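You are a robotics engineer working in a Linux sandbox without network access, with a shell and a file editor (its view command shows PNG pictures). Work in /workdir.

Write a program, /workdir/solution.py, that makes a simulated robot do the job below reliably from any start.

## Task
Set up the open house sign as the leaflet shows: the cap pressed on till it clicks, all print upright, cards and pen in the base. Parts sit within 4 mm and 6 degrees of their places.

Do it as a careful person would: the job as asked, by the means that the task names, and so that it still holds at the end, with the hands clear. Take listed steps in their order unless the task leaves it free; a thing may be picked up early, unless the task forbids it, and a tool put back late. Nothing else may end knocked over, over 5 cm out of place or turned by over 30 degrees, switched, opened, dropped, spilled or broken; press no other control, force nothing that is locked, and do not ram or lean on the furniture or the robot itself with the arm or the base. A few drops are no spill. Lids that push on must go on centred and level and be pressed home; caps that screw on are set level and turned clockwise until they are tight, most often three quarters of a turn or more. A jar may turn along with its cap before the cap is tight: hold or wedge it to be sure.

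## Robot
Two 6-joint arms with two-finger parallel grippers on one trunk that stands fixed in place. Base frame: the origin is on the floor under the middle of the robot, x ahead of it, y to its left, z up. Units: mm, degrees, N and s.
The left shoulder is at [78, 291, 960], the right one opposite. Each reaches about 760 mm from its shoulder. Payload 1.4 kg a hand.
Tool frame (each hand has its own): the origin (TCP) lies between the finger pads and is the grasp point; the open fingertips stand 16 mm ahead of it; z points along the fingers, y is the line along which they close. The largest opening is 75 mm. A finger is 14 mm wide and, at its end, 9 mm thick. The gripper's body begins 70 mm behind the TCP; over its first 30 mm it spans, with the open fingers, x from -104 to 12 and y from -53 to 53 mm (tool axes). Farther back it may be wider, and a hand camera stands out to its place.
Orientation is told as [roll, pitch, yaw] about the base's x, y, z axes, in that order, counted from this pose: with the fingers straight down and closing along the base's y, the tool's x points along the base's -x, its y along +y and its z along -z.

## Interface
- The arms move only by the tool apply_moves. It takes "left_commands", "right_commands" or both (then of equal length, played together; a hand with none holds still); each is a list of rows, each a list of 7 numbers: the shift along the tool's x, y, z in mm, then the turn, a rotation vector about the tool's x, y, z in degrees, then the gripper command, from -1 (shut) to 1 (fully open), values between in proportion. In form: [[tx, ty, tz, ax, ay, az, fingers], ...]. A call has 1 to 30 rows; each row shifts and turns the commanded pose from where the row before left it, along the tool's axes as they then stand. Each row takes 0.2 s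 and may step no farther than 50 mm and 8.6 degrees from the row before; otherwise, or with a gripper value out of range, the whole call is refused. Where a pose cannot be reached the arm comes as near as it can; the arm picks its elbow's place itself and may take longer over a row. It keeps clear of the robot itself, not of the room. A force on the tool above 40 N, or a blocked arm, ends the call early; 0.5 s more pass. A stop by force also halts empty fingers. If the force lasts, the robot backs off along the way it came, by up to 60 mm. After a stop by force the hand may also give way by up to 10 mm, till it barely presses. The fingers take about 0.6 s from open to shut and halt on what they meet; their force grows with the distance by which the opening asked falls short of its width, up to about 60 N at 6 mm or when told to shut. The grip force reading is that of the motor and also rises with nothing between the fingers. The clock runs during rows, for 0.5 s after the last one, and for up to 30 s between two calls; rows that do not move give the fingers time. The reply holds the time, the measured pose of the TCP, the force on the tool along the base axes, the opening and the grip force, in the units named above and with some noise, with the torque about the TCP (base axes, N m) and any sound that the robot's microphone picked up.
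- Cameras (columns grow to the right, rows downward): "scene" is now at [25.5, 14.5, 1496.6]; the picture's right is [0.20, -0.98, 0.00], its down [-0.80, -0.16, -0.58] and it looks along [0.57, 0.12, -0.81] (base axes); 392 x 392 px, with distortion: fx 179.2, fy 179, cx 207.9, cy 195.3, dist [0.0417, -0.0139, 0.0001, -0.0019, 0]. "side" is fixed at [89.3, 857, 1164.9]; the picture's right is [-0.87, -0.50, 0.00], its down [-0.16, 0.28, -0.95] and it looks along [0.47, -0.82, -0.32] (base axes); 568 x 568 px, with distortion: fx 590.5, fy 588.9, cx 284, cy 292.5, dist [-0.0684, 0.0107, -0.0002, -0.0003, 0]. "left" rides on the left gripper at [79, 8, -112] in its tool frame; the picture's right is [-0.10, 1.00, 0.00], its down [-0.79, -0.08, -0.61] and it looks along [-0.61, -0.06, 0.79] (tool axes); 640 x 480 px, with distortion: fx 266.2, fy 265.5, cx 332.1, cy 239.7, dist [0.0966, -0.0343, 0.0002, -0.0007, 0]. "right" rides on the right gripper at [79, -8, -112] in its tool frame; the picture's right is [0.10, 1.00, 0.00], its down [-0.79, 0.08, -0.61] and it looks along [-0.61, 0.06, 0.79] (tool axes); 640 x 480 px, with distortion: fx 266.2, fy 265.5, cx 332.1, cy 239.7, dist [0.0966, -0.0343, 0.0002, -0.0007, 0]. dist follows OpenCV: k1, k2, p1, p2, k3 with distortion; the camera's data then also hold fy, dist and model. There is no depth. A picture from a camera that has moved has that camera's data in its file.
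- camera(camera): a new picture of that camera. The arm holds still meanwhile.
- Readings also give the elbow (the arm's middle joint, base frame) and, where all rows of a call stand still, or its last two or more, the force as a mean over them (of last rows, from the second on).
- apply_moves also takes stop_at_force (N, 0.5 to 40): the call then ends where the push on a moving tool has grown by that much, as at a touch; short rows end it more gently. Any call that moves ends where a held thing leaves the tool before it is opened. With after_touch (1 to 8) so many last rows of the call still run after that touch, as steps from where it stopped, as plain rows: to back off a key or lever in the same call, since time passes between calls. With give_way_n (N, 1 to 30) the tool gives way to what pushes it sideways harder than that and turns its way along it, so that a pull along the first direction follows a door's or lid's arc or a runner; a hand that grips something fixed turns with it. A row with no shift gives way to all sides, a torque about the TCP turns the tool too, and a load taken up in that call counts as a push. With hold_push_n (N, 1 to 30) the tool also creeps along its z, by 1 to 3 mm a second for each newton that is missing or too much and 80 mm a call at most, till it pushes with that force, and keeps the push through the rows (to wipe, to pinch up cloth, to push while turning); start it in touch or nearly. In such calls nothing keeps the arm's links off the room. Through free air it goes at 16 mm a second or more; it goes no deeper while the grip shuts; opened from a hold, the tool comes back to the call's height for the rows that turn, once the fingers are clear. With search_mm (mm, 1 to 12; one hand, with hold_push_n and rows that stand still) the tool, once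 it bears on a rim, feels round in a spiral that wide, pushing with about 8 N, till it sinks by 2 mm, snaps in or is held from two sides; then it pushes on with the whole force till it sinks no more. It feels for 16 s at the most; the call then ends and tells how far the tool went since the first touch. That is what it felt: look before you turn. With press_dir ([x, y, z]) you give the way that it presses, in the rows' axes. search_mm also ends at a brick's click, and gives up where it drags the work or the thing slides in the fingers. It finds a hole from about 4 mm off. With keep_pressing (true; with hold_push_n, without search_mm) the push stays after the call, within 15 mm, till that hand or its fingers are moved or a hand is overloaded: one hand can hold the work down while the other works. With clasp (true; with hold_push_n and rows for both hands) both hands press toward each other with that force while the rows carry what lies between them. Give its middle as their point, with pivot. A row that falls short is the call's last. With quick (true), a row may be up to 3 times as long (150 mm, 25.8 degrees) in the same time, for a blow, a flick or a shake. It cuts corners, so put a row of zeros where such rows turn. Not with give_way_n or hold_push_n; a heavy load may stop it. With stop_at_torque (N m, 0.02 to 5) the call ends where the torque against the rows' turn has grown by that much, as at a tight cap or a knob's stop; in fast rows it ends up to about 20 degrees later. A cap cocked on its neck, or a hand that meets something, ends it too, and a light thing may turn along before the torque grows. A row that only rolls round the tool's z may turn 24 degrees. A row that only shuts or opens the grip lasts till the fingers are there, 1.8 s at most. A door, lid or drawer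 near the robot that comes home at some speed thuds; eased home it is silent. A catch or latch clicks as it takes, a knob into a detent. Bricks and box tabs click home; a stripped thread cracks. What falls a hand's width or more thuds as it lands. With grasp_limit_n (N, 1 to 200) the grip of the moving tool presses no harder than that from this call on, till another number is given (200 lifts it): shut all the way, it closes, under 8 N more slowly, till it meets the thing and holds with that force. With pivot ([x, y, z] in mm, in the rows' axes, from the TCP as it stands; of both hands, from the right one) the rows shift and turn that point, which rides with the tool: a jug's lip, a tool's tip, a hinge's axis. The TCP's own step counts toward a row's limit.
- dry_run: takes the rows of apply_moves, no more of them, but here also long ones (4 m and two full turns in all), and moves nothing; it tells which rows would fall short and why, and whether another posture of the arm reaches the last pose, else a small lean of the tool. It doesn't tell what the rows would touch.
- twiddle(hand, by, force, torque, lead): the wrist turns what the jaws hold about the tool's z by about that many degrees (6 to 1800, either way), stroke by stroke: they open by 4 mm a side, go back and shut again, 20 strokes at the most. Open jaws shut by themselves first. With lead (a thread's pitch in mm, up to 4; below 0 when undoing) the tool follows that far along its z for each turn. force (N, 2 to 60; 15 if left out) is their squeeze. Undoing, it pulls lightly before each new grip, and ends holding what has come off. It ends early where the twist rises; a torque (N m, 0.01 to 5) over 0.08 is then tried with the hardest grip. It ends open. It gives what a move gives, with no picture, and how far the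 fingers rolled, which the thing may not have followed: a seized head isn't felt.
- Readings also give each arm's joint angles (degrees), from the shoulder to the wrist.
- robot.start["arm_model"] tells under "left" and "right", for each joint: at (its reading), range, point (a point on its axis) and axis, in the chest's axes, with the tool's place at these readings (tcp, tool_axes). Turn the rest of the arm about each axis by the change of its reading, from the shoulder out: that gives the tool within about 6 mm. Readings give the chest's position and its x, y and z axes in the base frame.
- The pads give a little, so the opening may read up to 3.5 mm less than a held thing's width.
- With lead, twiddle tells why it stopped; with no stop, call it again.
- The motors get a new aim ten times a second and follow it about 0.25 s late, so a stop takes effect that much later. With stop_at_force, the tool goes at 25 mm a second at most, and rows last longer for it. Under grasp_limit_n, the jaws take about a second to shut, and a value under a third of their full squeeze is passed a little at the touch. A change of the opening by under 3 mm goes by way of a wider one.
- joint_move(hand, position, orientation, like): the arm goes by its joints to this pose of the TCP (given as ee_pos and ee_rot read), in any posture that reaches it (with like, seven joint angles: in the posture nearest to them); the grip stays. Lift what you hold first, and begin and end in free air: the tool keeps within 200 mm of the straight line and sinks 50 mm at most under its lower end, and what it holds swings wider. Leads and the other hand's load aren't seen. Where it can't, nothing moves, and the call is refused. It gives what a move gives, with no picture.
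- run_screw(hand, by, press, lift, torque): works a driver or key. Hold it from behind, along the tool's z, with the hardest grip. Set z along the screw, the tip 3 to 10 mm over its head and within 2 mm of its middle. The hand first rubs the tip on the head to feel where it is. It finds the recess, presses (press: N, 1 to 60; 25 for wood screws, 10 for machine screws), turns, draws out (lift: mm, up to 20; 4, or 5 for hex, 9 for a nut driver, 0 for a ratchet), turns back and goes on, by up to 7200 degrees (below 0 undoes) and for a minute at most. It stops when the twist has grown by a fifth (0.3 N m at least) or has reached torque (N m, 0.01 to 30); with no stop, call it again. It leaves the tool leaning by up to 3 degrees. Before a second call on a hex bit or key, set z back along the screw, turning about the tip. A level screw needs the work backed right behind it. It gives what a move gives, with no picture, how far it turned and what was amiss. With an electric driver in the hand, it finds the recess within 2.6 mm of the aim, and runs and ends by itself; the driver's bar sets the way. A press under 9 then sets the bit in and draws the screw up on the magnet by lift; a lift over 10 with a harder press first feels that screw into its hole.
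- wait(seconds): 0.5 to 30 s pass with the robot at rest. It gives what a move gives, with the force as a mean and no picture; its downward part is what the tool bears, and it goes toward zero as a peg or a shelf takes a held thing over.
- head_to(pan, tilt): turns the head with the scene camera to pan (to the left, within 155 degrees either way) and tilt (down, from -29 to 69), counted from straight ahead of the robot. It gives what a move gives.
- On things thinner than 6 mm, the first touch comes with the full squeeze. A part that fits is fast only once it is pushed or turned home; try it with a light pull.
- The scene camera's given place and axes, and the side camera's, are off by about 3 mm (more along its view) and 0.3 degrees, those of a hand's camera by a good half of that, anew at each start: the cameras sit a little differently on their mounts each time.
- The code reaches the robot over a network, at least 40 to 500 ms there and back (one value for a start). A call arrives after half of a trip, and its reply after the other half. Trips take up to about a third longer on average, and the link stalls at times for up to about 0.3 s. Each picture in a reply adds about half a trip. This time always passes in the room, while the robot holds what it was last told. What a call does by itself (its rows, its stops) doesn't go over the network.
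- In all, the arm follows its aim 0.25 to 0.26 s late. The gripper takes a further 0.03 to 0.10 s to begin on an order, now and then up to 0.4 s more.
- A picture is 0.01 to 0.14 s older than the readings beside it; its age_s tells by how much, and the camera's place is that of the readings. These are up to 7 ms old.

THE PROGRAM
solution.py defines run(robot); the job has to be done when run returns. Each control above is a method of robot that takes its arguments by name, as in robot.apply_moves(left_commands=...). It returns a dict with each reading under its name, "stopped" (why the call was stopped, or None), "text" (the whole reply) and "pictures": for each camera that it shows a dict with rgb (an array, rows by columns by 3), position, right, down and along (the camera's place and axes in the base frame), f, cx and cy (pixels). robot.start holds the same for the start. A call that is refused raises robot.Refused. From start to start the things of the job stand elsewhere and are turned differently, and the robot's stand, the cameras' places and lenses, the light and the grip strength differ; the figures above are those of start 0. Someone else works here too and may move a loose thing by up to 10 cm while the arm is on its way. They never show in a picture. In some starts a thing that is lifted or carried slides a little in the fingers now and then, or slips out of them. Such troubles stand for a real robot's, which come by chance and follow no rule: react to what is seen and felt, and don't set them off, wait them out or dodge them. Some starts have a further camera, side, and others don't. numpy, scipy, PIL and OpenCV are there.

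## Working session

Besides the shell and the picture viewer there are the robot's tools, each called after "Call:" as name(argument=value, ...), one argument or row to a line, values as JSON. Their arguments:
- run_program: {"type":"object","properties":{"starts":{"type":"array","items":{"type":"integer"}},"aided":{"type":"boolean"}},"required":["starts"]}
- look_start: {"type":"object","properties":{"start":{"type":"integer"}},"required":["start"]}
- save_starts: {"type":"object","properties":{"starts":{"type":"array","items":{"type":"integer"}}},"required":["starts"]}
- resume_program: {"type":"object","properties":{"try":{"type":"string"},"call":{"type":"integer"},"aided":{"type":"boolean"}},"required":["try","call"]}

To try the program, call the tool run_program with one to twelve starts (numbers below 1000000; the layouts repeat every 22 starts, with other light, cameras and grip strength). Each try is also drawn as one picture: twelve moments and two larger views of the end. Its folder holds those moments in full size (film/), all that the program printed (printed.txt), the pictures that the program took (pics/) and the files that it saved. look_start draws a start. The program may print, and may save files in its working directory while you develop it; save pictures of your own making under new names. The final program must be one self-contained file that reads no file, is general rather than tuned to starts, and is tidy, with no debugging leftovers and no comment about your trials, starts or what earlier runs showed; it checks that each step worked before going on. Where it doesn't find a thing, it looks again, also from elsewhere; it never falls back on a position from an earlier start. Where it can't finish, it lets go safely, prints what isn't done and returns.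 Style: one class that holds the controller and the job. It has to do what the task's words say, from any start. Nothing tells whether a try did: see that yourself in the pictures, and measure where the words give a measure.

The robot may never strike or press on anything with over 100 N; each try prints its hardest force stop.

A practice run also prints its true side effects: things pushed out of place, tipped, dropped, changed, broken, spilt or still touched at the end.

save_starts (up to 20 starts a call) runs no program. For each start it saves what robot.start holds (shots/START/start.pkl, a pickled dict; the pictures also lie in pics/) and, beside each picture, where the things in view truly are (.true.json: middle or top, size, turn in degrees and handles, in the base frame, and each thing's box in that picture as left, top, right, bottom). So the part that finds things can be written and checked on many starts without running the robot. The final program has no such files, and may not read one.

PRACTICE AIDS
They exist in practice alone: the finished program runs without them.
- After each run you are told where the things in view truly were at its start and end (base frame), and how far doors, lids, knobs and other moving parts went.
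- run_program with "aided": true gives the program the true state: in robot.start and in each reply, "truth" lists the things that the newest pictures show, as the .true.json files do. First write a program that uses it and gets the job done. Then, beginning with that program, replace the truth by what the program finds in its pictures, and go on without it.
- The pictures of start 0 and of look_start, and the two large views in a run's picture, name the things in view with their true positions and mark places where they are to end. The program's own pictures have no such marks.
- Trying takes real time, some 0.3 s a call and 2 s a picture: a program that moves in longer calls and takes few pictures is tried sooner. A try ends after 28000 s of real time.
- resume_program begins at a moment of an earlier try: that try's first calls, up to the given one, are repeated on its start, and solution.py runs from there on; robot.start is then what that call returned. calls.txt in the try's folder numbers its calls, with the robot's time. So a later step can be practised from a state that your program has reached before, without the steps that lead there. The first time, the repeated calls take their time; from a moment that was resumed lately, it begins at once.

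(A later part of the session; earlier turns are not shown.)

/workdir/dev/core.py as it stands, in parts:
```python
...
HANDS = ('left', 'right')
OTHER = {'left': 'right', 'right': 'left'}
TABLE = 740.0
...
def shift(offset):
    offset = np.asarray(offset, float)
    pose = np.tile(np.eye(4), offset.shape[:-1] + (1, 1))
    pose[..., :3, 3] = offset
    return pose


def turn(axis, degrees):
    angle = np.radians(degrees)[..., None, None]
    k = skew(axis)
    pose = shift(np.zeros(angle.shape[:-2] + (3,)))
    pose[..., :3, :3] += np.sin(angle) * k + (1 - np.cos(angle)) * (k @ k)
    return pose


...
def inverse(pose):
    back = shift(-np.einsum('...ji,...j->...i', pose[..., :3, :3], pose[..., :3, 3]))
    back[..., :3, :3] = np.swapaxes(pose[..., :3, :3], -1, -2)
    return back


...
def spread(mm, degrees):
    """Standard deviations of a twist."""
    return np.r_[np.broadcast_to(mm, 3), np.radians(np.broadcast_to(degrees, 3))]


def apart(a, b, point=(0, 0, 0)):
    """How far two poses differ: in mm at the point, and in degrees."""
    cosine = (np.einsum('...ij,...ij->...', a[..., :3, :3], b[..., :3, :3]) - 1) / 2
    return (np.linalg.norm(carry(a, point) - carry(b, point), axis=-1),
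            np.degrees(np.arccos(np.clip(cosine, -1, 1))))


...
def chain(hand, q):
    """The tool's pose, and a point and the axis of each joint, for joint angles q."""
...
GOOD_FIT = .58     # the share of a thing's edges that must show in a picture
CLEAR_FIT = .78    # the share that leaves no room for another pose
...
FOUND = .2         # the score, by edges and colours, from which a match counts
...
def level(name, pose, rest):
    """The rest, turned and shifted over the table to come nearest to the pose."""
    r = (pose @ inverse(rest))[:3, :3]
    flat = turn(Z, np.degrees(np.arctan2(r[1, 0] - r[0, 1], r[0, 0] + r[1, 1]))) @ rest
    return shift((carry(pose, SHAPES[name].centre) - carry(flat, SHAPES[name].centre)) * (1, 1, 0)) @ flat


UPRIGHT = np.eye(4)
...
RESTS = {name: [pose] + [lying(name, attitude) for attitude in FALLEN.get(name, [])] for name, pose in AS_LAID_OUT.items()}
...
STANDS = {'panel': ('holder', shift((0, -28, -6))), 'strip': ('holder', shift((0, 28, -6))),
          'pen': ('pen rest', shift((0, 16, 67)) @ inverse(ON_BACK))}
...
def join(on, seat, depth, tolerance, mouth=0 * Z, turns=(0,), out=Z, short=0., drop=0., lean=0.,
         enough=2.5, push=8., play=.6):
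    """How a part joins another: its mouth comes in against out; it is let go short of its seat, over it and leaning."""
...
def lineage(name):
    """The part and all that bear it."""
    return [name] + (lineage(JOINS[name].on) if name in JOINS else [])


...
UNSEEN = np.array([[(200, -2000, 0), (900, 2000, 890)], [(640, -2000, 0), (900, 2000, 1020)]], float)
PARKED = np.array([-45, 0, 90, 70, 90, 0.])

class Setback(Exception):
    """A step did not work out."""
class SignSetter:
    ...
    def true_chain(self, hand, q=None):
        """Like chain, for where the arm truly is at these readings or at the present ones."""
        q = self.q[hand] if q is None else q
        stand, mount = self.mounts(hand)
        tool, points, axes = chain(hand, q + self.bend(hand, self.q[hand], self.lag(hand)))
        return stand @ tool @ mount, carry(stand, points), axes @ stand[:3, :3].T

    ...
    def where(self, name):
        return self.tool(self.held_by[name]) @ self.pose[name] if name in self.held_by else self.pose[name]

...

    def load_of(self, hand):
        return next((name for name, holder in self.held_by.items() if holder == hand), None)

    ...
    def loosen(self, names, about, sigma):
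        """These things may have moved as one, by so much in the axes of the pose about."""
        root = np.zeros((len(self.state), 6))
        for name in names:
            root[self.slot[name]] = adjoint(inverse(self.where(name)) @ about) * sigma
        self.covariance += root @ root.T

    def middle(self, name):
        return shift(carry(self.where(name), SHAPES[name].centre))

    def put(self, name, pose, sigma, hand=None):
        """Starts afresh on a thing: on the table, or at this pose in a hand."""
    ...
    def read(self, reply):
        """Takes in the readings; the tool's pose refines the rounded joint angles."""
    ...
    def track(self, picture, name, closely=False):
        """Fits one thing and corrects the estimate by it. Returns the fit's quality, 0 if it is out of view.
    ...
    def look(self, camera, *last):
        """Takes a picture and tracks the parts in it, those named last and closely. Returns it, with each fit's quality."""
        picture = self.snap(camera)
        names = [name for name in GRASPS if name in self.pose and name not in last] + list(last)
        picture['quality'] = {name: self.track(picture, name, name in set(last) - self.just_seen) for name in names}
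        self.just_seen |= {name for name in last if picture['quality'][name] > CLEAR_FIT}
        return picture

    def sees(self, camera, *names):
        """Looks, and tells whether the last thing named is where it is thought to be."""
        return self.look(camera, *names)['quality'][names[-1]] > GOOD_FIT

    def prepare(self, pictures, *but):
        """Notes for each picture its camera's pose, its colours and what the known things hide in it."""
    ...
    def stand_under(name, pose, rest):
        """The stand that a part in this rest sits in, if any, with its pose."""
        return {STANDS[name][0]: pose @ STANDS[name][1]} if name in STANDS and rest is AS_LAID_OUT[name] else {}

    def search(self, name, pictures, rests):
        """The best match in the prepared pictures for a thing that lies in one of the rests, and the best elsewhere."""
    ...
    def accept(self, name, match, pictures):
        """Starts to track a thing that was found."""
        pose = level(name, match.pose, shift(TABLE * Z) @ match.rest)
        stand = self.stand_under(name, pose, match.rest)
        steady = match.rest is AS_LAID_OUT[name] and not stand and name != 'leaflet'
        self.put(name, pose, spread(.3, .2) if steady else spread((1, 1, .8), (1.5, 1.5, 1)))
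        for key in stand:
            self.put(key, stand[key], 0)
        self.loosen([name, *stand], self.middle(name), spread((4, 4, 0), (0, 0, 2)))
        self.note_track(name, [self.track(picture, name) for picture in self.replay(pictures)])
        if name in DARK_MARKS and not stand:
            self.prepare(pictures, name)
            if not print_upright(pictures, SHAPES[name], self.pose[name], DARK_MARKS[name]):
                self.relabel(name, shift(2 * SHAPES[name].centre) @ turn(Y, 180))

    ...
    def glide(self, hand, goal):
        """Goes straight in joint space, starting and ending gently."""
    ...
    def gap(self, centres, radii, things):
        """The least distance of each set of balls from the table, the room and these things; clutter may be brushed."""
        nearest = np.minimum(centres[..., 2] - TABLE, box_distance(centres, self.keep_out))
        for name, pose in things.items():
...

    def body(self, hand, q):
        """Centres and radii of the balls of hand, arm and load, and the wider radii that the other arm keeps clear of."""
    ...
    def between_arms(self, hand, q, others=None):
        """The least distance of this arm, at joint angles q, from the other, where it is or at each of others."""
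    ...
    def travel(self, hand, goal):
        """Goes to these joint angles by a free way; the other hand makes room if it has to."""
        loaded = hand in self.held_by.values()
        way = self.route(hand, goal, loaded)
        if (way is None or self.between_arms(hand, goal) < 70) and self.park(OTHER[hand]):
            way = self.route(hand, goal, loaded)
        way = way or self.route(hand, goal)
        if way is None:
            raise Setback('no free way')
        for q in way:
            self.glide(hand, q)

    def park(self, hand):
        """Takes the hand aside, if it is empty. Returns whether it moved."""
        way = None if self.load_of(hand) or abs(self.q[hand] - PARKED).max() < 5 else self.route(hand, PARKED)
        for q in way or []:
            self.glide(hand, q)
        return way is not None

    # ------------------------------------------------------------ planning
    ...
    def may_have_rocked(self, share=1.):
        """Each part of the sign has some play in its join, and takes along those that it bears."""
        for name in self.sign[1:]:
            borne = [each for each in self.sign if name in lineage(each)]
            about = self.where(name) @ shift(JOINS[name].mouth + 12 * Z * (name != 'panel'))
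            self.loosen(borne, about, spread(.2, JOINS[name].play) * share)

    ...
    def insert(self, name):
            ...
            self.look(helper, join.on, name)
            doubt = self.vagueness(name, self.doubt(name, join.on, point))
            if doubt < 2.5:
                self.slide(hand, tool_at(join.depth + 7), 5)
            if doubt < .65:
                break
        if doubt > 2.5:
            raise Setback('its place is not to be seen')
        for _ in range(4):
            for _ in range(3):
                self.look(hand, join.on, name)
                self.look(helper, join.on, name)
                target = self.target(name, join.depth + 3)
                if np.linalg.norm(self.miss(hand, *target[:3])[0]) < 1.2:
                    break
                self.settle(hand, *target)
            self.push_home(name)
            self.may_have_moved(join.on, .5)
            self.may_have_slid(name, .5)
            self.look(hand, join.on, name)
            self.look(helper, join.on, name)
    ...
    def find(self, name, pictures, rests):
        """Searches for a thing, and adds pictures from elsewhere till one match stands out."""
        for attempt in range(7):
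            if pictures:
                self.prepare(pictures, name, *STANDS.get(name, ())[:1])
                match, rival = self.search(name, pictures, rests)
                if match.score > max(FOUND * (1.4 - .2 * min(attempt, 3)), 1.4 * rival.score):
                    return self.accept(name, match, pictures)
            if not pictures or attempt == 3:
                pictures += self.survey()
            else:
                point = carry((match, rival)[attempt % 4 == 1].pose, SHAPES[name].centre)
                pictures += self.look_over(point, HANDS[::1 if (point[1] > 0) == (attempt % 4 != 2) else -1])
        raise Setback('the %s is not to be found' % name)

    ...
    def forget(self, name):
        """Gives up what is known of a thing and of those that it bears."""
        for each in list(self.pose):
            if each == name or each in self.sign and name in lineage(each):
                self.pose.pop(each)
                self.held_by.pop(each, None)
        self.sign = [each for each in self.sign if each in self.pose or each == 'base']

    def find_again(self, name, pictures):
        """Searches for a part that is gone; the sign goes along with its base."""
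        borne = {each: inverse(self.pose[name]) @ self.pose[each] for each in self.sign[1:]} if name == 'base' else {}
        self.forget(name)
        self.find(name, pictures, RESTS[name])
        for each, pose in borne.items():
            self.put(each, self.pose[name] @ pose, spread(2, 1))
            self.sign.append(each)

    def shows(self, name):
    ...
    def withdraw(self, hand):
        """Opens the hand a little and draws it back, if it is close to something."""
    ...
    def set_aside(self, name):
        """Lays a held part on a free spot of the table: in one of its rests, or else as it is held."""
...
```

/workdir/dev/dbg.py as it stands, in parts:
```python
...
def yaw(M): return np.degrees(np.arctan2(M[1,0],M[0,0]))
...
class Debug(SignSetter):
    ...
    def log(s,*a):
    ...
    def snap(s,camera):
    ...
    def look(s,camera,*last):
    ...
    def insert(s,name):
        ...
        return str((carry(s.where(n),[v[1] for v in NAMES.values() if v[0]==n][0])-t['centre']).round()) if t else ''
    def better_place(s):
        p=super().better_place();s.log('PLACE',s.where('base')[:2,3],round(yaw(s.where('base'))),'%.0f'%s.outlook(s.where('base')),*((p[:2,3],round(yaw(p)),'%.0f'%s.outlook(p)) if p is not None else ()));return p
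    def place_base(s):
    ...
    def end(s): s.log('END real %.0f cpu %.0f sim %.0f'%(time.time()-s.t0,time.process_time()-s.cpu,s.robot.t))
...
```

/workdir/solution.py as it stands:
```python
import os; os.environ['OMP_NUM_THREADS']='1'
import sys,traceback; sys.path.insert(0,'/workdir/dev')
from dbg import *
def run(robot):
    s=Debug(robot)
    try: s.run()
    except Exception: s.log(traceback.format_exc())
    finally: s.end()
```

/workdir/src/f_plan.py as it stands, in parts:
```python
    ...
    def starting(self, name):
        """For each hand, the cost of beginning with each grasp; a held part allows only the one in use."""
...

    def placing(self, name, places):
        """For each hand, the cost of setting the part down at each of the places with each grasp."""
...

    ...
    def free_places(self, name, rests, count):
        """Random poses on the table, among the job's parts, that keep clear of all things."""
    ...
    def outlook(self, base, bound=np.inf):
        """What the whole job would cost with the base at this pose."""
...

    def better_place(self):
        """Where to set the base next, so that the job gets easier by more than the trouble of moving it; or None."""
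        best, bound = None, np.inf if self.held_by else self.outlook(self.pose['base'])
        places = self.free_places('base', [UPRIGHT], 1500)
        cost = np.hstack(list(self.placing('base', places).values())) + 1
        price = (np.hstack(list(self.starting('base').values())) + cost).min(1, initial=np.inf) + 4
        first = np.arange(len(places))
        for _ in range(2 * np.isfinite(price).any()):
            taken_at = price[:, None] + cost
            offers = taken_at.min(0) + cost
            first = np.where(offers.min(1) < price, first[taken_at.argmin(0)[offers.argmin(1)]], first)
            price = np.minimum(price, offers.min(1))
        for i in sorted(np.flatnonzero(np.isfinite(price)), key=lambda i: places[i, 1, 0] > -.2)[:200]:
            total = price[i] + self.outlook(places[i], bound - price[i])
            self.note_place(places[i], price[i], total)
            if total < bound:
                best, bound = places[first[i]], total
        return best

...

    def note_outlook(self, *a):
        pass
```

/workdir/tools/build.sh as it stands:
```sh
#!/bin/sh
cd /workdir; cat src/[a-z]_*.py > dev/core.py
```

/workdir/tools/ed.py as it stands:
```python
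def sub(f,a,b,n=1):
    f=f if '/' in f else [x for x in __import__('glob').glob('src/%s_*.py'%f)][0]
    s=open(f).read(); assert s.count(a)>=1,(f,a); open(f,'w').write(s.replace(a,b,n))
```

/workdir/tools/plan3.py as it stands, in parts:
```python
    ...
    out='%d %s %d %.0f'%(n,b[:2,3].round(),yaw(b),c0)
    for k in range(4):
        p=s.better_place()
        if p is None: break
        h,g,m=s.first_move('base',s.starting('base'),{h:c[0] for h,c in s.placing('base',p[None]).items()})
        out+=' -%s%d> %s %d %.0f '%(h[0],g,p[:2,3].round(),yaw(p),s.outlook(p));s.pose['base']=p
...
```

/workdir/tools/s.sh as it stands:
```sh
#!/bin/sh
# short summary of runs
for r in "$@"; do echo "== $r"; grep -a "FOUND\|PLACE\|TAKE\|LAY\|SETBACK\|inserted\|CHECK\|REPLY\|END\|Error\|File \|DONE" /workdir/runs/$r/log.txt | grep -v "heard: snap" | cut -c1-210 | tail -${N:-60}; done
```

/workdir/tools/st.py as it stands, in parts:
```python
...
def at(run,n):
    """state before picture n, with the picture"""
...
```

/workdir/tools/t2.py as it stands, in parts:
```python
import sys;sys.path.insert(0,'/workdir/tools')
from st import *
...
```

```bash
cd /workdir; cat > /tmp/e.py <<'EOT'
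import sys;sys.path.insert(0,'/workdir/tools')
from ed import sub
s=open('src/f_plan.py').read()
a=s.index("    def better_place(self):");b=s.index("    def note_outlook")
s=s[:a]+'''    def better_places(self):
        """The places by which to take the base, one grasp each, if the job gains more than that costs."""
        best, bound = [], np.inf if self.held_by else self.outlook(self.pose['base'])
        if bound < EASY_JOB:
            return best
        places = self.free_places('base', [UPRIGHT], 600)
        cost = np.hstack(list(self.placing('base', places).values())) + 1
        price = (np.hstack(list(self.starting('base').values())) + cost).min(1) + 4
        ways = [[place] for place in places]
        for _ in range(2 * bool(ways)):
            taken_at = price[:, None] + cost
            offers, vias = taken_at.min(0) + cost, taken_at.argmin(0)
            ways = [ways[vias[offer.argmin()]] + way[-1:] if offer.min() < old else way
                    for offer, old, way in zip(offers, price, ways)]
            price = np.minimum(price, offers.min(1))
        facing_first = sorted(np.flatnonzero(np.isfinite(price)), key=lambda i: places[i, 1, 0] > -.1)
        for i in facing_first[:150]:
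            total = price[i] + self.outlook(places[i], bound - price[i])
            if total < bound:
                best, bound = ways[i], total
        return best

'''+s[b:]
open('src/f_plan.py','w').write(s)
sub('d',"PARKED = ","EASY_JOB = 45     # a cost of the whole job below which the base stays where it is\nPARKED = ")
sub('g',"""        for _ in range(4):
            place = self.better_place()
            if place is None:
                break
""","""        for place in self.better_places():
""")
sub('e',"""    def load_of(self, hand):""","""    def with_borne(self, name):
        \"\"\"The thing and the parts of the sign that it bears.\"\"\"
        return [name] + [each for each in self.sign if name in lineage(each)[1:]]

    def load_of(self, hand):""")
sub('g',"""            borne = [each for each in self.sign if name in lineage(each)]
""","")
sub('g',"self.loosen(borne, about,","self.loosen(self.with_borne(name), about,")
sub('h',"""        for each in list(self.pose):
            if each == name or each in self.sign and name in lineage(each):
                self.pose.pop(each)
                self.held_by.pop(each, None)
""","""        for each in self.with_borne(name):
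            self.pose.pop(each, None)
            self.held_by.pop(each, None)
""")
sub('h',"""        borne = {each: inverse(self.pose[name]) @ self.pose[each] for each in self.sign[1:]} if name == 'base' else {}
        self.forget(name)
        self.find(name, pictures, RESTS[name])
        for each, pose in borne.items():
            self.put(each, self.pose[name] @ pose, spread(2, 1))
            self.sign.append(each)
""","""        if name != 'base':
            self.forget(name)
        self.find(name, pictures, RESTS[name])
""")
sub('h',"self.prepare(pictures, name, *STANDS.get(name, ())[:1])","self.prepare(pictures, *self.with_borne(name), *STANDS.get(name, ())[:1])")
sub('e',"""        \"\"\"Starts to track a thing that was found.\"\"\"
        pose = level(name, match.pose, shift(TABLE * Z) @ match.rest)
        stand = self.stand_under(name, pose, match.rest)
""","""        \"\"\"Starts to track a thing that was found, with its stand and with what it bears.\"\"\"
        pose = level(name, match.pose, shift(TABLE * Z) @ match.rest)
        if name == 'base' and pose[:3, 0] @ self.pose.get(name, pose)[:3, 0] < 0:
            pose = pose @ turn(Z, 180)
        stand = self.stand_under(name, pose, match.rest)
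        borne = {each: pose @ inverse(self.pose[name]) @ self.pose[each] for each in self.with_borne(name)[1:]}
""")
sub('e',"""        for key in stand:
            self.put(key, stand[key], 0)
        self.loosen([name, *stand], self.middle(name)""","""        for each, at in (stand | borne).items():
            self.put(each, at, spread(1, .5))
        self.loosen([name, *stand, *borne], self.middle(name)""")
sub('e',"""        self.just_seen |= {name for name in last if picture['quality'][name] > CLEAR_FIT}
""","""        self.just_seen |= {name for name in last if picture['quality'][name] > CLEAR_FIT}
        if 0 < picture['quality'].get('base', 0) < GOOD_FIT and self.area is not None and 'base' not in self.held_by:
            self.follow_base([picture, self.snap('scene')])
""")
sub('e',"""    def sees(self, camera, *names):""","""    def follow_base(self, pictures):
        \"\"\"Seeks the base in these pictures; if it has been moved, the step under way is given up.\"\"\"
        self.prepare(pictures, *self.sign)
        match, rival = self.search('base', pictures, [UPRIGHT])
        if match.score > 1.4 * max(FOUND, rival.score) and apart(match.pose, self.pose['base'])[0] > 12:
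            self.accept('base', match, pictures)
            raise Setback('the base has been moved')

    def sees(self, camera, *names):""")
sub('e',"""        \"\"\"Goes to these joint angles by a free way; the other hand makes room if it has to.\"\"\"""",
"""        \"\"\"Goes to these joint angles by a free way, with a look at the base before it arrives.

        The other hand makes room if it has to.
        \"\"\"""")
sub('e',"if (way is None or self.between_arms(hand, goal) < 70) and self.park(OTHER[hand]):",
"if (way is None or self.between_arms(hand, goal) < 70) and self.park(OTHER[hand]):")
sub('e',"""            raise Setback('no free way')
        for q in way:
            self.glide(hand, q)
""","""            raise Setback('no free way')
        for q in way[:-1]:
            self.glide(hand, q)
        if self.sign[1:] and self.gap(*self.body(hand, goal)[:2], {name: self.pose[name] for name in self.sign[1:]}, 0) < 100:
            rest = apart(chain(hand, self.q[hand])[0], chain(hand, goal)[0])[0]
            if rest > 150:
                self.glide(hand, goal + (self.q[hand] - goal) * 110 / rest)
            if not self.look(hand)['quality']['base']:
                self.look('scene')
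        self.glide(hand, goal)
""")
sub('e',"""        if self.sign[1:] and self.gap(*self.body(hand, goal)[:2], {name: self.pose[name] for name in self.sign[1:]}, 0) < 100:
""","""        if self.sign[1:] and np.linalg.norm((self.true_chain(hand, goal)[0] - self.pose['base'])[:2, 3]) < 250:
""")
sub('e',"with a look at the base before it arrives.","with a look at the sign before it comes near.")
sub('dev/dbg.py',"""    def better_place(s):
        p=super().better_place();s.log('PLACE',s.where('base')[:2,3],round(yaw(s.where('base'))),'%.0f'%s.outlook(s.where('base')),*((p[:2,3],round(yaw(p)),'%.0f'%s.outlook(p)) if p is not None else ()));return p""",
"""    def better_places(s):
        P=super().better_places();s.log('PLACE',s.where('base')[:2,3],round(yaw(s.where('base'))),'%.0f'%s.outlook(s.where('base')),*[x for p in P for x in ('->',p[:2,3],round(yaw(p)),'%.0f'%s.outlook(p))]);return P""")
sub('tools/plan3.py',"""    for k in range(4):
        p=s.better_place()
        if p is None: break
""","""    for p in s.better_places():
""")
EOT
python3 /tmp/e.py; sh tools/build.sh
cat > /tmp/a.py <<'EOT'
import sys;sys.path.insert(0,'/workdir/tools')
from st import *
for run,ns in (('026_start9',(352,356,358,367,373,384,522,531)),('025_start6',(47,52,54)),('026_start5',(128,))):
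  for n in ns:
    s,p=at(run,n);s.just_seen=set();t=time.time();b=s.pose['base'].copy();s.note_find=lambda name,c:print('   ',' '.join('%.2f(%d,%d,%d)'%(x.score,*x.pose[:2,3],yaw(x.pose)) for x in sorted(c,key=lambda x:-x.score)[:4]))
    try: s.follow_base([p]);print(run,n,'no',time.time()-t)
    except Setback: print(run,n,s.pose['base'][:2,3]-b[:2,3],yaw(s.pose['base'])-yaw(b),[round(s.track(p,k),2) for k in s.sign],time.time()-t)
EOT
(python3 tools/plan3.py 5 0 3 4 6 7 8 9 10 > /tmp/p1.txt 2>&1 &);python3 /tmp/a.py;  timeout 400 python3 tools/plan3.py 11 12 13 14 17 18 19 20 21 >/tmp/p2.txt 2>&1; cat /tmp/p1.txt /tmp/p2.txt
```

```text
    0.19(481,124,-29) 0.13(480,126,150) 0.04(400,169,-28) 0.02(432,125,13)
026_start9 352 no 1.2372331619262695
    0.22(475,126,-31) 0.14(473,127,148) 0.07(455,218,58) 0.05(453,220,-121)
026_start9 356 no 0.7254252433776855
    0.13(575,145,57) 0.12(576,145,-122) 0.08(486,121,-33) 0.02(381,-485,77)
026_start9 358 no 0.7214417457580566
    0.18(478,122,-31) 0.04(476,115,151) 0.02(400,-496,86) 0.01(404,-498,-89)
026_start9 367 no 0.6741135120391846
    0.36(476,123,-31) 0.12(476,122,148) 0.06(552,75,148) 0.02(537,80,-10)
026_start9 373 [-72.9  57.5] 0.27978606356318636 [np.float64(0.96), np.float64(0.69), np.float64(0.76), np.float64(0.73), np.float64(0.71)] 1.0700430870056152
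    0.39(476,124,-31) 0.21(476,124,148) 0.09(501,31,-120) 0.09(502,35,59)
026_start9 384 [-72.6  59.1] 0.17343632602713654 [np.float64(0.98), np.float64(0.88), np.float64(0.85), np.float64(0.7), np.float64(0.72)] 1.0542097091674805
    0.02(565,132,58) 0.02(527,63,62) 0.01(527,63,-117) 0.01(480,-48,63)
026_start9 522 no 0.6700832843780518
    0.08(477,128,-32) 0.04(476,128,147) 0.03(534,91,-31) 0.02(515,187,58)
026_start9 531 no 0.5820009708404541
    0.26(559,43,-13) 0.08(557,40,165) 0.04(414,67,163) 0.02(436,42,-147)
025_start6 47 no 0.8830225467681885
    0.45(561,48,-12) 0.18(560,49,167) 0.09(477,-4,77) 0.07(477,-4,-102)
025_start6 52 [60.4 -8.8] 0.10535643728366217 [np.float64(0.93)] 0.965665340423584
    0.47(561,47,-12) 0.20(561,47,167) 0.03(535,25,130) 0.03(523,97,-129)
025_start6 54 [60.3 -9.5] -0.018313519934615385 [np.float64(0.99)] 0.9127380847930908
    0.41(632,164,-94) 0.11(632,160,85) 0.04(703,172,-4) 0.03(703,171,175)
026_start5 128 [56.4 -7. ] -1.7188116621453133 [np.float64(0.97)] 0.928199052810669
5 [571. 182.] -149 62 -l7> [598. 150.] -97 inf  -l1> [540. 180.] -26 37  (20s) pos l28Hr166 arm l10 cap l21 pan r9 str l8 car r14Hl24 pen r5 (7s)
0 [569. 104.] -88 inf -l1> [547. 111.] -71 39  (27s) pos l28Hr170 arm l4 cap l2 pan r19 str l8 car r16Hl24 pen r5 (6s)
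3 [517. 172.] 175 63 -l7> [509.  74.] -116 49  -l2> [513. 121.] -40 29  (42s) pos l44 arm l6 cap l45 pan r7 str l8 car r16Hl24 pen r5 (1s)
4 [427. 219.] -177 61 -l5> [359. 264.] -96 56  -l4> [408. 243.] -39 33  (35s) pos l13 arm l6 cap l21 pan r21 str l92 car r19Hl24 pen r5 (1s)
6 [555.  35.] 57 inf (1s) pos FAIL arm FAIL cap l2 pan FAIL str r41Hl200Hr8 car FAIL pen FAIL (65s)
7 [414. 217.] 54 inf -l1> [521. 229.] -16 34  (58s) pos l9 arm l6 cap l23 pan r11 str l26 car r19Hl24 pen r25 (2s)
8 [463. 206.] -152 45 -l7> [487. 196.] -109 47  -l4> [494. 203.] -37 28  (60s) pos l44 arm l6 cap l30 pan r9 str l16 car r19Hl24 pen r5 (2s)
9 [506.  53.] 111 inf (2s) pos FAIL arm FAIL cap l49 pan FAIL str FAIL car FAIL pen FAIL (65s)
11 [432. 212.] -147 45 -l5> [392. 185.] -100 inf  -l2> [484. 202.] -33 32  (44s) pos l40 arm l6 cap l23 pan r9 str l94 car r19Hl40 pen r25 (1s)
12 [537.  47.] -89 51 -l1> [506.  31.] -55 38  (38s) pos l13 arm l8 cap l47 pan r19 str r204Hl16 car r5Hl44 pen r25 (7s)
13 [490. 204.] 33 inf -l1> [559. 220.] -39 38  (31s) pos l13 arm l6 cap l28 pan r9 str l16 car r19Hl24 pen r13Hl94 (3s)
14 [531. 176.] -23 52 -l2> [462. 113.] -112 46  -l7> [494. 164.] -150 33  (31s) pos l48 arm l31 cap l23 pan l17 str r144 car r9Hl71 pen r25 (1s)
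17 [568.  58.] -83 inf -l1> [401.  29.] -84 31  (54s) pos l9 arm l6 cap l23 pan r15 str r136 car r14Hl24 pen r5 (2s)
18 [556.  99.] 141 inf -l8> [525. 101.] -118 51  -l2> [508.  83.] -44 47  (61s) pos l61Hr158 arm l6 cap l2 pan r19 str r212Hl16 car r14Hl24 pen r25 (18s)
19 [514. 136.] -11 46 (50s) pos l61Hr158 arm l4 cap l2 pan r7 str l26 car r16Hl24 pen r17Hl96 (9s)
20 [460. 196.] -174 54 -l7> [471. 167.] -134 37  (41s) pos l13 arm l31 cap l18 pan l7 str r144 car r10Hl29 pen r5 (1s)
```

```bash
cd /workdir; cat > /tmp/e.py <<'EOT'
import sys;sys.path.insert(0,'/workdir/tools')
from ed import sub
sub('e',"""        match, rival = self.search('base', pictures, [UPRIGHT])
        if match.score > 1.4 * max(FOUND, rival.score) and apart(match.pose, self.pose['base'])[0] > 12:
""","""        match = self.search('base', pictures, [UPRIGHT])[0]
        mm, degrees = apart(match.pose, self.pose['base'])
        if match.score > FOUND / 2 and match.quality > CLEAR_FIT and 12 < mm < 150 and abs(degrees - 90) > 70:
""")
sub('e',"""            if fits:
                c.pose""","""            c.quality = max([fit.quality for fit in fits if fit.count > 40], default=0)
            if fits:
                c.pose""")
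sub('h',"""        for hand in HANDS:
            with contextlib.suppress(Setback, self.robot.Refused):
                if self.load_of(hand):
                    self.set_aside(self.load_of(hand))
                self.withdraw(hand)
""","""        for name in list(self.held_by):
            with contextlib.suppress(Setback, self.robot.Refused):
                self.set_aside(name)
            if name in self.held_by:
                self.forget(name)
        for hand in HANDS:
            with contextlib.suppress(Setback, self.robot.Refused):
                self.withdraw(hand)
""")
EOT
python3 /tmp/e.py; sh tools/build.sh; python3 /tmp/a.py | grep -v "^   "
cat > tools/full.sh <<'EOT'
#!/bin/sh
# self-contained logging build; $1 = class to run
cd /workdir; sh tools/build.sh
{ echo "import os; os.environ['OMP_NUM_THREADS']='1'"; cat dev/core.py; grep -v "^sys.path.insert\|^from core import\|^import core" dev/dbg.py; cat <<EOF
def run(robot):
    import traceback
    s=${1:-Debug}(robot)
    try: s.run()
    except Exception: s.log(traceback.format_exc())
    finally: s.end()
EOF
} > solution.py
EOT
sh tools/full.sh; python3 -c "import solution"; cat /tmp/p1.txt /tmp/p2.txt | tail -n 3 | cut -c1-200; du -sh runs/* | sort -h | tail -5
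```

```text
026_start9 352 no 1.1139795780181885
026_start9 356 no 0.7247135639190674
026_start9 358 no 0.6152582168579102
026_start9 367 no 0.6352689266204834
026_start9 373 [-72.9  57.5] 0.27978606356318636 [np.float64(0.96), np.float64(0.69), np.float64(0.76), np.float64(0.73), np.float64(0.71)] 1.445967435836792
026_start9 384 [-72.6  59.1] 0.17343632602713654 [np.float64(0.98), np.float64(0.88), np.float64(0.85), np.float64(0.7), np.float64(0.72)] 1.191643238067627
026_start9 522 no 0.938457727432251
026_start9 531 no 0.5446498394012451
025_start6 47 [ 58.4 -12.9] -0.3473193780064463 [np.float64(0.86)] 1.0363216400146484
025_start6 52 [60.4 -8.8] 0.10535643728366217 [np.float64(0.93)] 0.934135913848877
025_start6 54 [60.3 -9.5] -0.018313519934615385 [np.float64(0.99)] 1.2007150650024414
026_start5 128 [56.4 -7. ] -1.7188116621453133 [np.float64(0.97)] 0.8676559925079346
18 [556.  99.] 141 inf -l8> [525. 101.] -118 51  -l2> [508.  83.] -44 47  (61s) pos l61Hr158 arm l6 cap l2 pan r19 str r212Hl16 car r14Hl24 pen r25 (18s)
19 [514. 136.] -11 46 (50s) pos l61Hr158 arm l4 cap l2 pan r7 str l26 car r16Hl24 pen r17Hl96 (9s)
20 [460. 196.] -174 54 -l7> [471. 167.] -134 37  (41s) pos l13 arm l31 cap l18 pan l7 str r144 car r10Hl29 pen r5 (1s)
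162M	runs/023_start8
233M	runs/025_start6
335M	runs/025_start0
353M	runs/026_start9
590M	runs/024_start8
```

```bash
cd /workdir; sed -i 's/match.quality > CLEAR_FIT and 12/match.quality > GOOD_FIT + .08 and 12/' src/e_class.py; sh tools/full.sh; python3 /tmp/a.py | grep -v "^   " | cut -c1-100
```

```text
026_start9 352 [-66.9  58.8] 2.680416912887914 [np.float64(0.87), np.float64(0.24), np.float64(0.25)
026_start9 356 [-73.5  60.3] 0.34544311307339015 [np.float64(0.9), np.float64(0.92), np.float64(0.65
026_start9 358 no 0.6013731956481934
026_start9 367 no 0.5349259376525879
026_start9 373 [-72.9  57.5] 0.27978606356318636 [np.float64(0.96), np.float64(0.69), np.float64(0.7
026_start9 384 [-72.6  59.1] 0.17343632602713654 [np.float64(0.98), np.float64(0.88), np.float64(0.8
026_start9 522 no 0.5543227195739746
026_start9 531 no 0.5636334419250488
025_start6 47 [ 58.4 -12.9] -0.3473193780064463 [np.float64(0.86)] 1.0069637298583984
025_start6 52 [60.4 -8.8] 0.10535643728366217 [np.float64(0.93)] 0.9903497695922852
025_start6 54 [60.3 -9.5] -0.018313519934615385 [np.float64(0.99)] 0.8617284297943115
026_start5 128 [56.4 -7. ] -1.7188116621453133 [np.float64(0.97)] 0.9037895202636719
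```

Call:
run_program(
  starts=[119,115],
  aided=true,
)

```text
start 119: the program ran to its end; ended at 1555 s after 584 calls; force stops 0; side effects: none; picture: runs/027_start119/film.png
truly, at the start (base frame, mm): sign base middle [506.0, 53.0, 759.0], turned 111.0 degrees; sign post middle [598.0, 226.0, 753.0], turned -91.0 degrees; sign arm middle [545.0, 308.0, 763.0], turned 11.0 degrees; sign panel middle [662.0, -213.0, 815.0], turned -90.0 degrees; open house strip middle [606.0, -212.0, 767.0], turned -90.0 degrees; business card pack middle [466.0, -186.0, 748.0], turned -108.0 degrees; pen middle [502.0, -300.0, 756.0], turned -77.0 degrees; post cap middle [444.0, 430.0, 758.0], turned 164.0 degrees; pen rest middle [502.0, -300.0, 747.0], turned -77.0 degrees
truly, at the end (base frame, mm): sign base middle [457.0, 48.0, 759.0], turned -99.0 degrees; sign post middle [491.0, 132.0, 873.0], turned 171.0 degrees; sign arm middle [473.0, 50.0, 966.0], turned -99.0 degrees; sign panel middle [465.0, 19.0, 893.0], turned -99.0 degrees; open house strip middle [473.0, 17.0, 987.0], turned -99.0 degrees; business card pack middle [428.0, 57.0, 789.0], turned -98.0 degrees; pen middle [412.0, -46.0, 812.0], turned 46.0 degrees; post cap middle [491.0, 130.0, 1002.0], turned 172.0 degrees; silk gladiolus middle [574.0, 525.0, 776.0], turned -90.0 degrees; stem rest middle [566.0, 600.0, 759.0], turned -90.0 degrees; silk gladiolus middle [574.0, 600.0, 776.0], turned -90.0 degrees; pen rest middle [502.0, -301.0, 747.0], turned -76.0 degrees; silk gladiolus middle [574.0, 675.0, 776.0], turned -90.0 degrees
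Setback with the base: stopped in row 11 (right hand): the arm was blocked; the commanded pose is now the measured one.
Setback with the pen: the base has been moved.
The sign is set up.

start 115: the program ran to its end; ended at 1262 s after 377 calls; force stops 0; side effects: none; picture: runs/027_start115/film.png
truly, at the start (base frame, mm): sign base middle [571.0, 182.0, 759.0], turned -149.0 degrees; sign post middle [546.0, 327.0, 753.0], turned -92.0 degrees; sign arm middle [373.0, 256.0, 763.0], turned -92.0 degrees; sign panel middle [638.0, -96.0, 815.0], turned -73.0 degrees; open house strip middle [585.0, -113.0, 767.0], turned -73.0 degrees; business card pack middle [481.0, -3.0, 748.0], turned -63.0 degrees; pen middle [389.0, -187.0, 756.0], turned -117.0 degrees; post cap middle [420.0, 458.0, 758.0], turned -74.0 degrees; pen rest middle [389.0, -187.0, 747.0], turned -117.0 degrees
truly, at the end (base frame, mm): sign base middle [568.0, 181.0, 759.0], turned -149.0 degrees; sign post middle [655.0, 208.0, 873.0], turned -149.0 degrees; sign arm middle [580.0, 170.0, 966.0], turned -149.0 degrees; sign panel middle [638.0, -96.0, 815.0], turned -73.0 degrees; open house strip middle [585.0, -113.0, 767.0], turned -73.0 degrees; business card pack middle [481.0, -3.0, 748.0], turned -63.0 degrees; pen middle [389.0, -187.0, 756.0], turned -117.0 degrees; post cap middle [420.0, 458.0, 758.0], turned -74.0 degrees; silk gladiolus middle [524.0, 625.0, 776.0], turned -90.0 degrees; silk gladiolus middle [524.0, 700.0, 776.0], turned -90.0 degrees; stem rest middle [516.0, 700.0, 759.0], turned -90.0 degrees
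truly, parts that move: chandelier switch turns from -24 (shut) to 24 (open) degrees: 24 at the start, 24 to 24 on the way, 24 at the end
Setback with the arm: the base has been moved.
Setback with the cap: no way to bring it to its place.
Setback with the cap: no way to bring it to its place.
Setback with the cap: no way to bring it to its place.
Setback with the cap: no way to bring it to its place.
Setback with the cap: no way to bring it to its place.
Setback with the cap: no way to bring it to its place.
Setback with the cap: no way to bring it to its place.
Setback with the cap: no way to bring it to its place.
Setback with the cap: no way to bring it to its place.
Setback with the cap: no way to bring it to its place.
Setback with the cap: no way to bring it to its place.
Setback with the cap: no way to bring it to its place.
Setback with the cap: no way to bring it to its place.
Setback with the cap: no way to bring it to its place.
Setback with the cap: no way to bring it to its place.
Not in place: cap, panel, strip, cards, pen.
```

```bash
cd /workdir; N=200 sh tools/s.sh 027_start119 | cut -c1-190; N=200 sh tools/s.sh 027_start115 | head -20 | cut -c1-190; grep -a "holder" runs/027_start119/log.txt
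```

```text
== 027_start119
[25] FOUND bas[-5.  2.  0.] pos[-6.  3. -0.] arm[-5.  2. -0.] cap[-7.  2. -0.] pan[-4.  2.  1.] str[-5.  2. -3.] car[-4.  1. -0.] pen[48. 13. -0.] [[[580.0, 500.0, 740.0], [708.0, 596.0, 828
[25] PLACE [501.1  55. ] 112 inf -> [534.7   5.6] -175 65 -> [467.8  35.3] -88 44
[25] TAKE base left 9
[34] LAY base [534.7   5.6 740. ] -175
[42] TAKE base right 9
[52] LAY base [467.8  35.3 740. ] -88
[53] REPLY apply_moves stopped in row 11 (right hand): the arm was blocked; the commanded pose is now the measured one ['stopped in row 11 (right hand): the arm was blocked; the commanded po
[55] SETBACK base stopped in row 11 (right hand): the arm was blocked; the commanded pose is now the measured one ['work', 'place_base', 'place_base', 'lay', 'lay', 'carry_to', 'travel', 'gl
[59] PLACE [552.1  22.7] -162 60 -> [464.5  11.7] -89 43
[59] LAY base [464.5  11.7 740. ] -89
[67] DONE base
[67] TAKE post left 31
[82] TAKE post right 128
[138] inserted post TRUE [ 0.   0.  -0.5] yaw 270 tilt 0 [-0.2  0.1  0.4 -0.   0.2  0.1]
[138] DONE post real 419 sim 407
[138] TAKE arm left 4
[194] inserted arm TRUE [ 3.5 -1.  -2. ] yaw 0 tilt 2 [ 0.3 -0.   0.4  0.   0.7 -0.3]
[194] DONE arm real 562 sim 546
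[194] TAKE cap left 23
[246] inserted cap TRUE [4. 0. 0.] yaw -89 tilt 1 [ 0.1  1.8  0.2  1.  -0.2  0.1]
[246] DONE cap real 717 sim 695
[246] TAKE panel right 17
[299] inserted panel TRUE [ 2.  -2.3 -3.8] yaw -2 tilt 2 [ 0.8 -3.2  0.6 -1.1 -0.1 -1.3]
[299] DONE panel real 880 sim 840
[299] TAKE strip right 207
[359] inserted strip TRUE [ 4. -1. -3.] yaw 0 tilt 2 [ 0.  -0.8  0.  -0.3 -0.2  0.2]
[359] DONE strip real 1014 sim 977
[359] TAKE cards right 19
[391] TAKE cards left 22
[473] inserted cards TRUE [-1. 12. 22.] yaw 0 tilt 23 [-0.1 -1.   1.9 -7.5 -0.1 -0.2]
[473] DONE cards real 1479 sim 1258
[473] TAKE pen right 18
[498] SETBACK pen the base has been moved ['work', 'bring', 'bring', 'insert', 'insert', 'carry_to', 'travel', 'look', 'look', 'follow_base']
[557] inserted pen TRUE [-0.1  0.3  0. ] yaw 145 tilt 180 [ 0.  -1.2  0.2 -0.6  0.2 -0.3]
[557] DONE pen real 1876 sim 1461
[560] CHECK post TRUE [ 1.7 -1.6  0.5] yaw 270 tilt 1 [-0.   0.3 -0.6 -0.3  1.2  0.4]
[562] CHECK arm TRUE [ 3.  -0.5 -2. ] yaw 0 tilt 2 [ 0.5 -0.9  1.4  1.4  1.3 -0.3]
[567] CHECK cap TRUE [ 3.7 -1.2  0. ] yaw 271 tilt 1 [-11.2 -13.    2.7   1.4  -1.3  -1.3]
[570] CHECK panel TRUE [ 2.4  0.1 -3.8] yaw 0 tilt 2 [ 1.5  0.1 -0.3 -0.6  0.2  0.2]
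[573] CHECK strip TRUE [ 3.1 -1.3 -3. ] yaw 0 tilt 2 [-0.6  2.  -0.6  0.6  0.1  1.1]
[575] CHECK cards TRUE [ 0.6 -0.1  0. ] yaw 1 tilt 0 [ 0.5  0.7  0.   0.4 -0.1 -0. ]
[577] CHECK pen TRUE [-0.1  0.3  0. ] yaw 145 tilt 180 [ 0.4 -0.8 -1.   0.3  0.2 -1.1]
[584] END real 1994 cpu 364 sim 1555
== 027_start115
[25] FOUND bas[ 6. -4. -4.] pos[ 3. -5. -0.] arm[ 7. -3. -2.] cap[ 4. -3. -0.] pan[ 3. -5.  0.] str[ 4. -3. -1.] car[ 5. -4. -3.] pen[ 5. -3.  1.] [[[548.0, 620.0, 740.0], [628.0, 692.0, 804
[25] PLACE [576.4 178.2] -149 85
[25] DONE base
[25] TAKE post left 82
[64] inserted post TRUE [-0.2  0.7 -0.5] yaw 0 tilt 0 [-2.4 -0.7 -0.7 -0.4 -0.   0.2]
[64] DONE post real 164 sim 192
[64] TAKE arm left 14
[71] SETBACK arm the base has been moved ['work', 'bring', 'bring', 'take', 'take', 'travel', 'look', 'look', 'follow_base']
[78] TAKE arm left 14
[89] LAY arm [377.7  51.9 740. ] -83
[98] TAKE arm right 19
[113] TAKE arm left 38
[180] inserted arm TRUE [ 2.9 -0.4 -2. ] yaw 0 tilt 2 [ 1.7 -1.4  0.5  0.3  1.1  0.1]
[180] DONE arm real 452 sim 524
[180] SETBACK cap no way to bring it to its place ['work', 'bring', 'bring', 'first_move']
[181] REPLY apply_moves None ["left hand out of reach, approached as far as the arm can: row 1 (row 1: the arm can't take that pose from this posture; short by 0.0 mm and 3.0 degrees)"] None
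[189] SETBACK cap no way to bring it to its place ['work', 'bring', 'bring', 'first_move']
[210] SETBACK cap no way to bring it to its place ['work', 'bring', 'bring', 'first_move']
[217] SETBACK cap no way to bring it to its place ['work', 'bring', 'bring', 'first_move']
[312] tracked holder 0.67 0.53 -1.50 20.00
```

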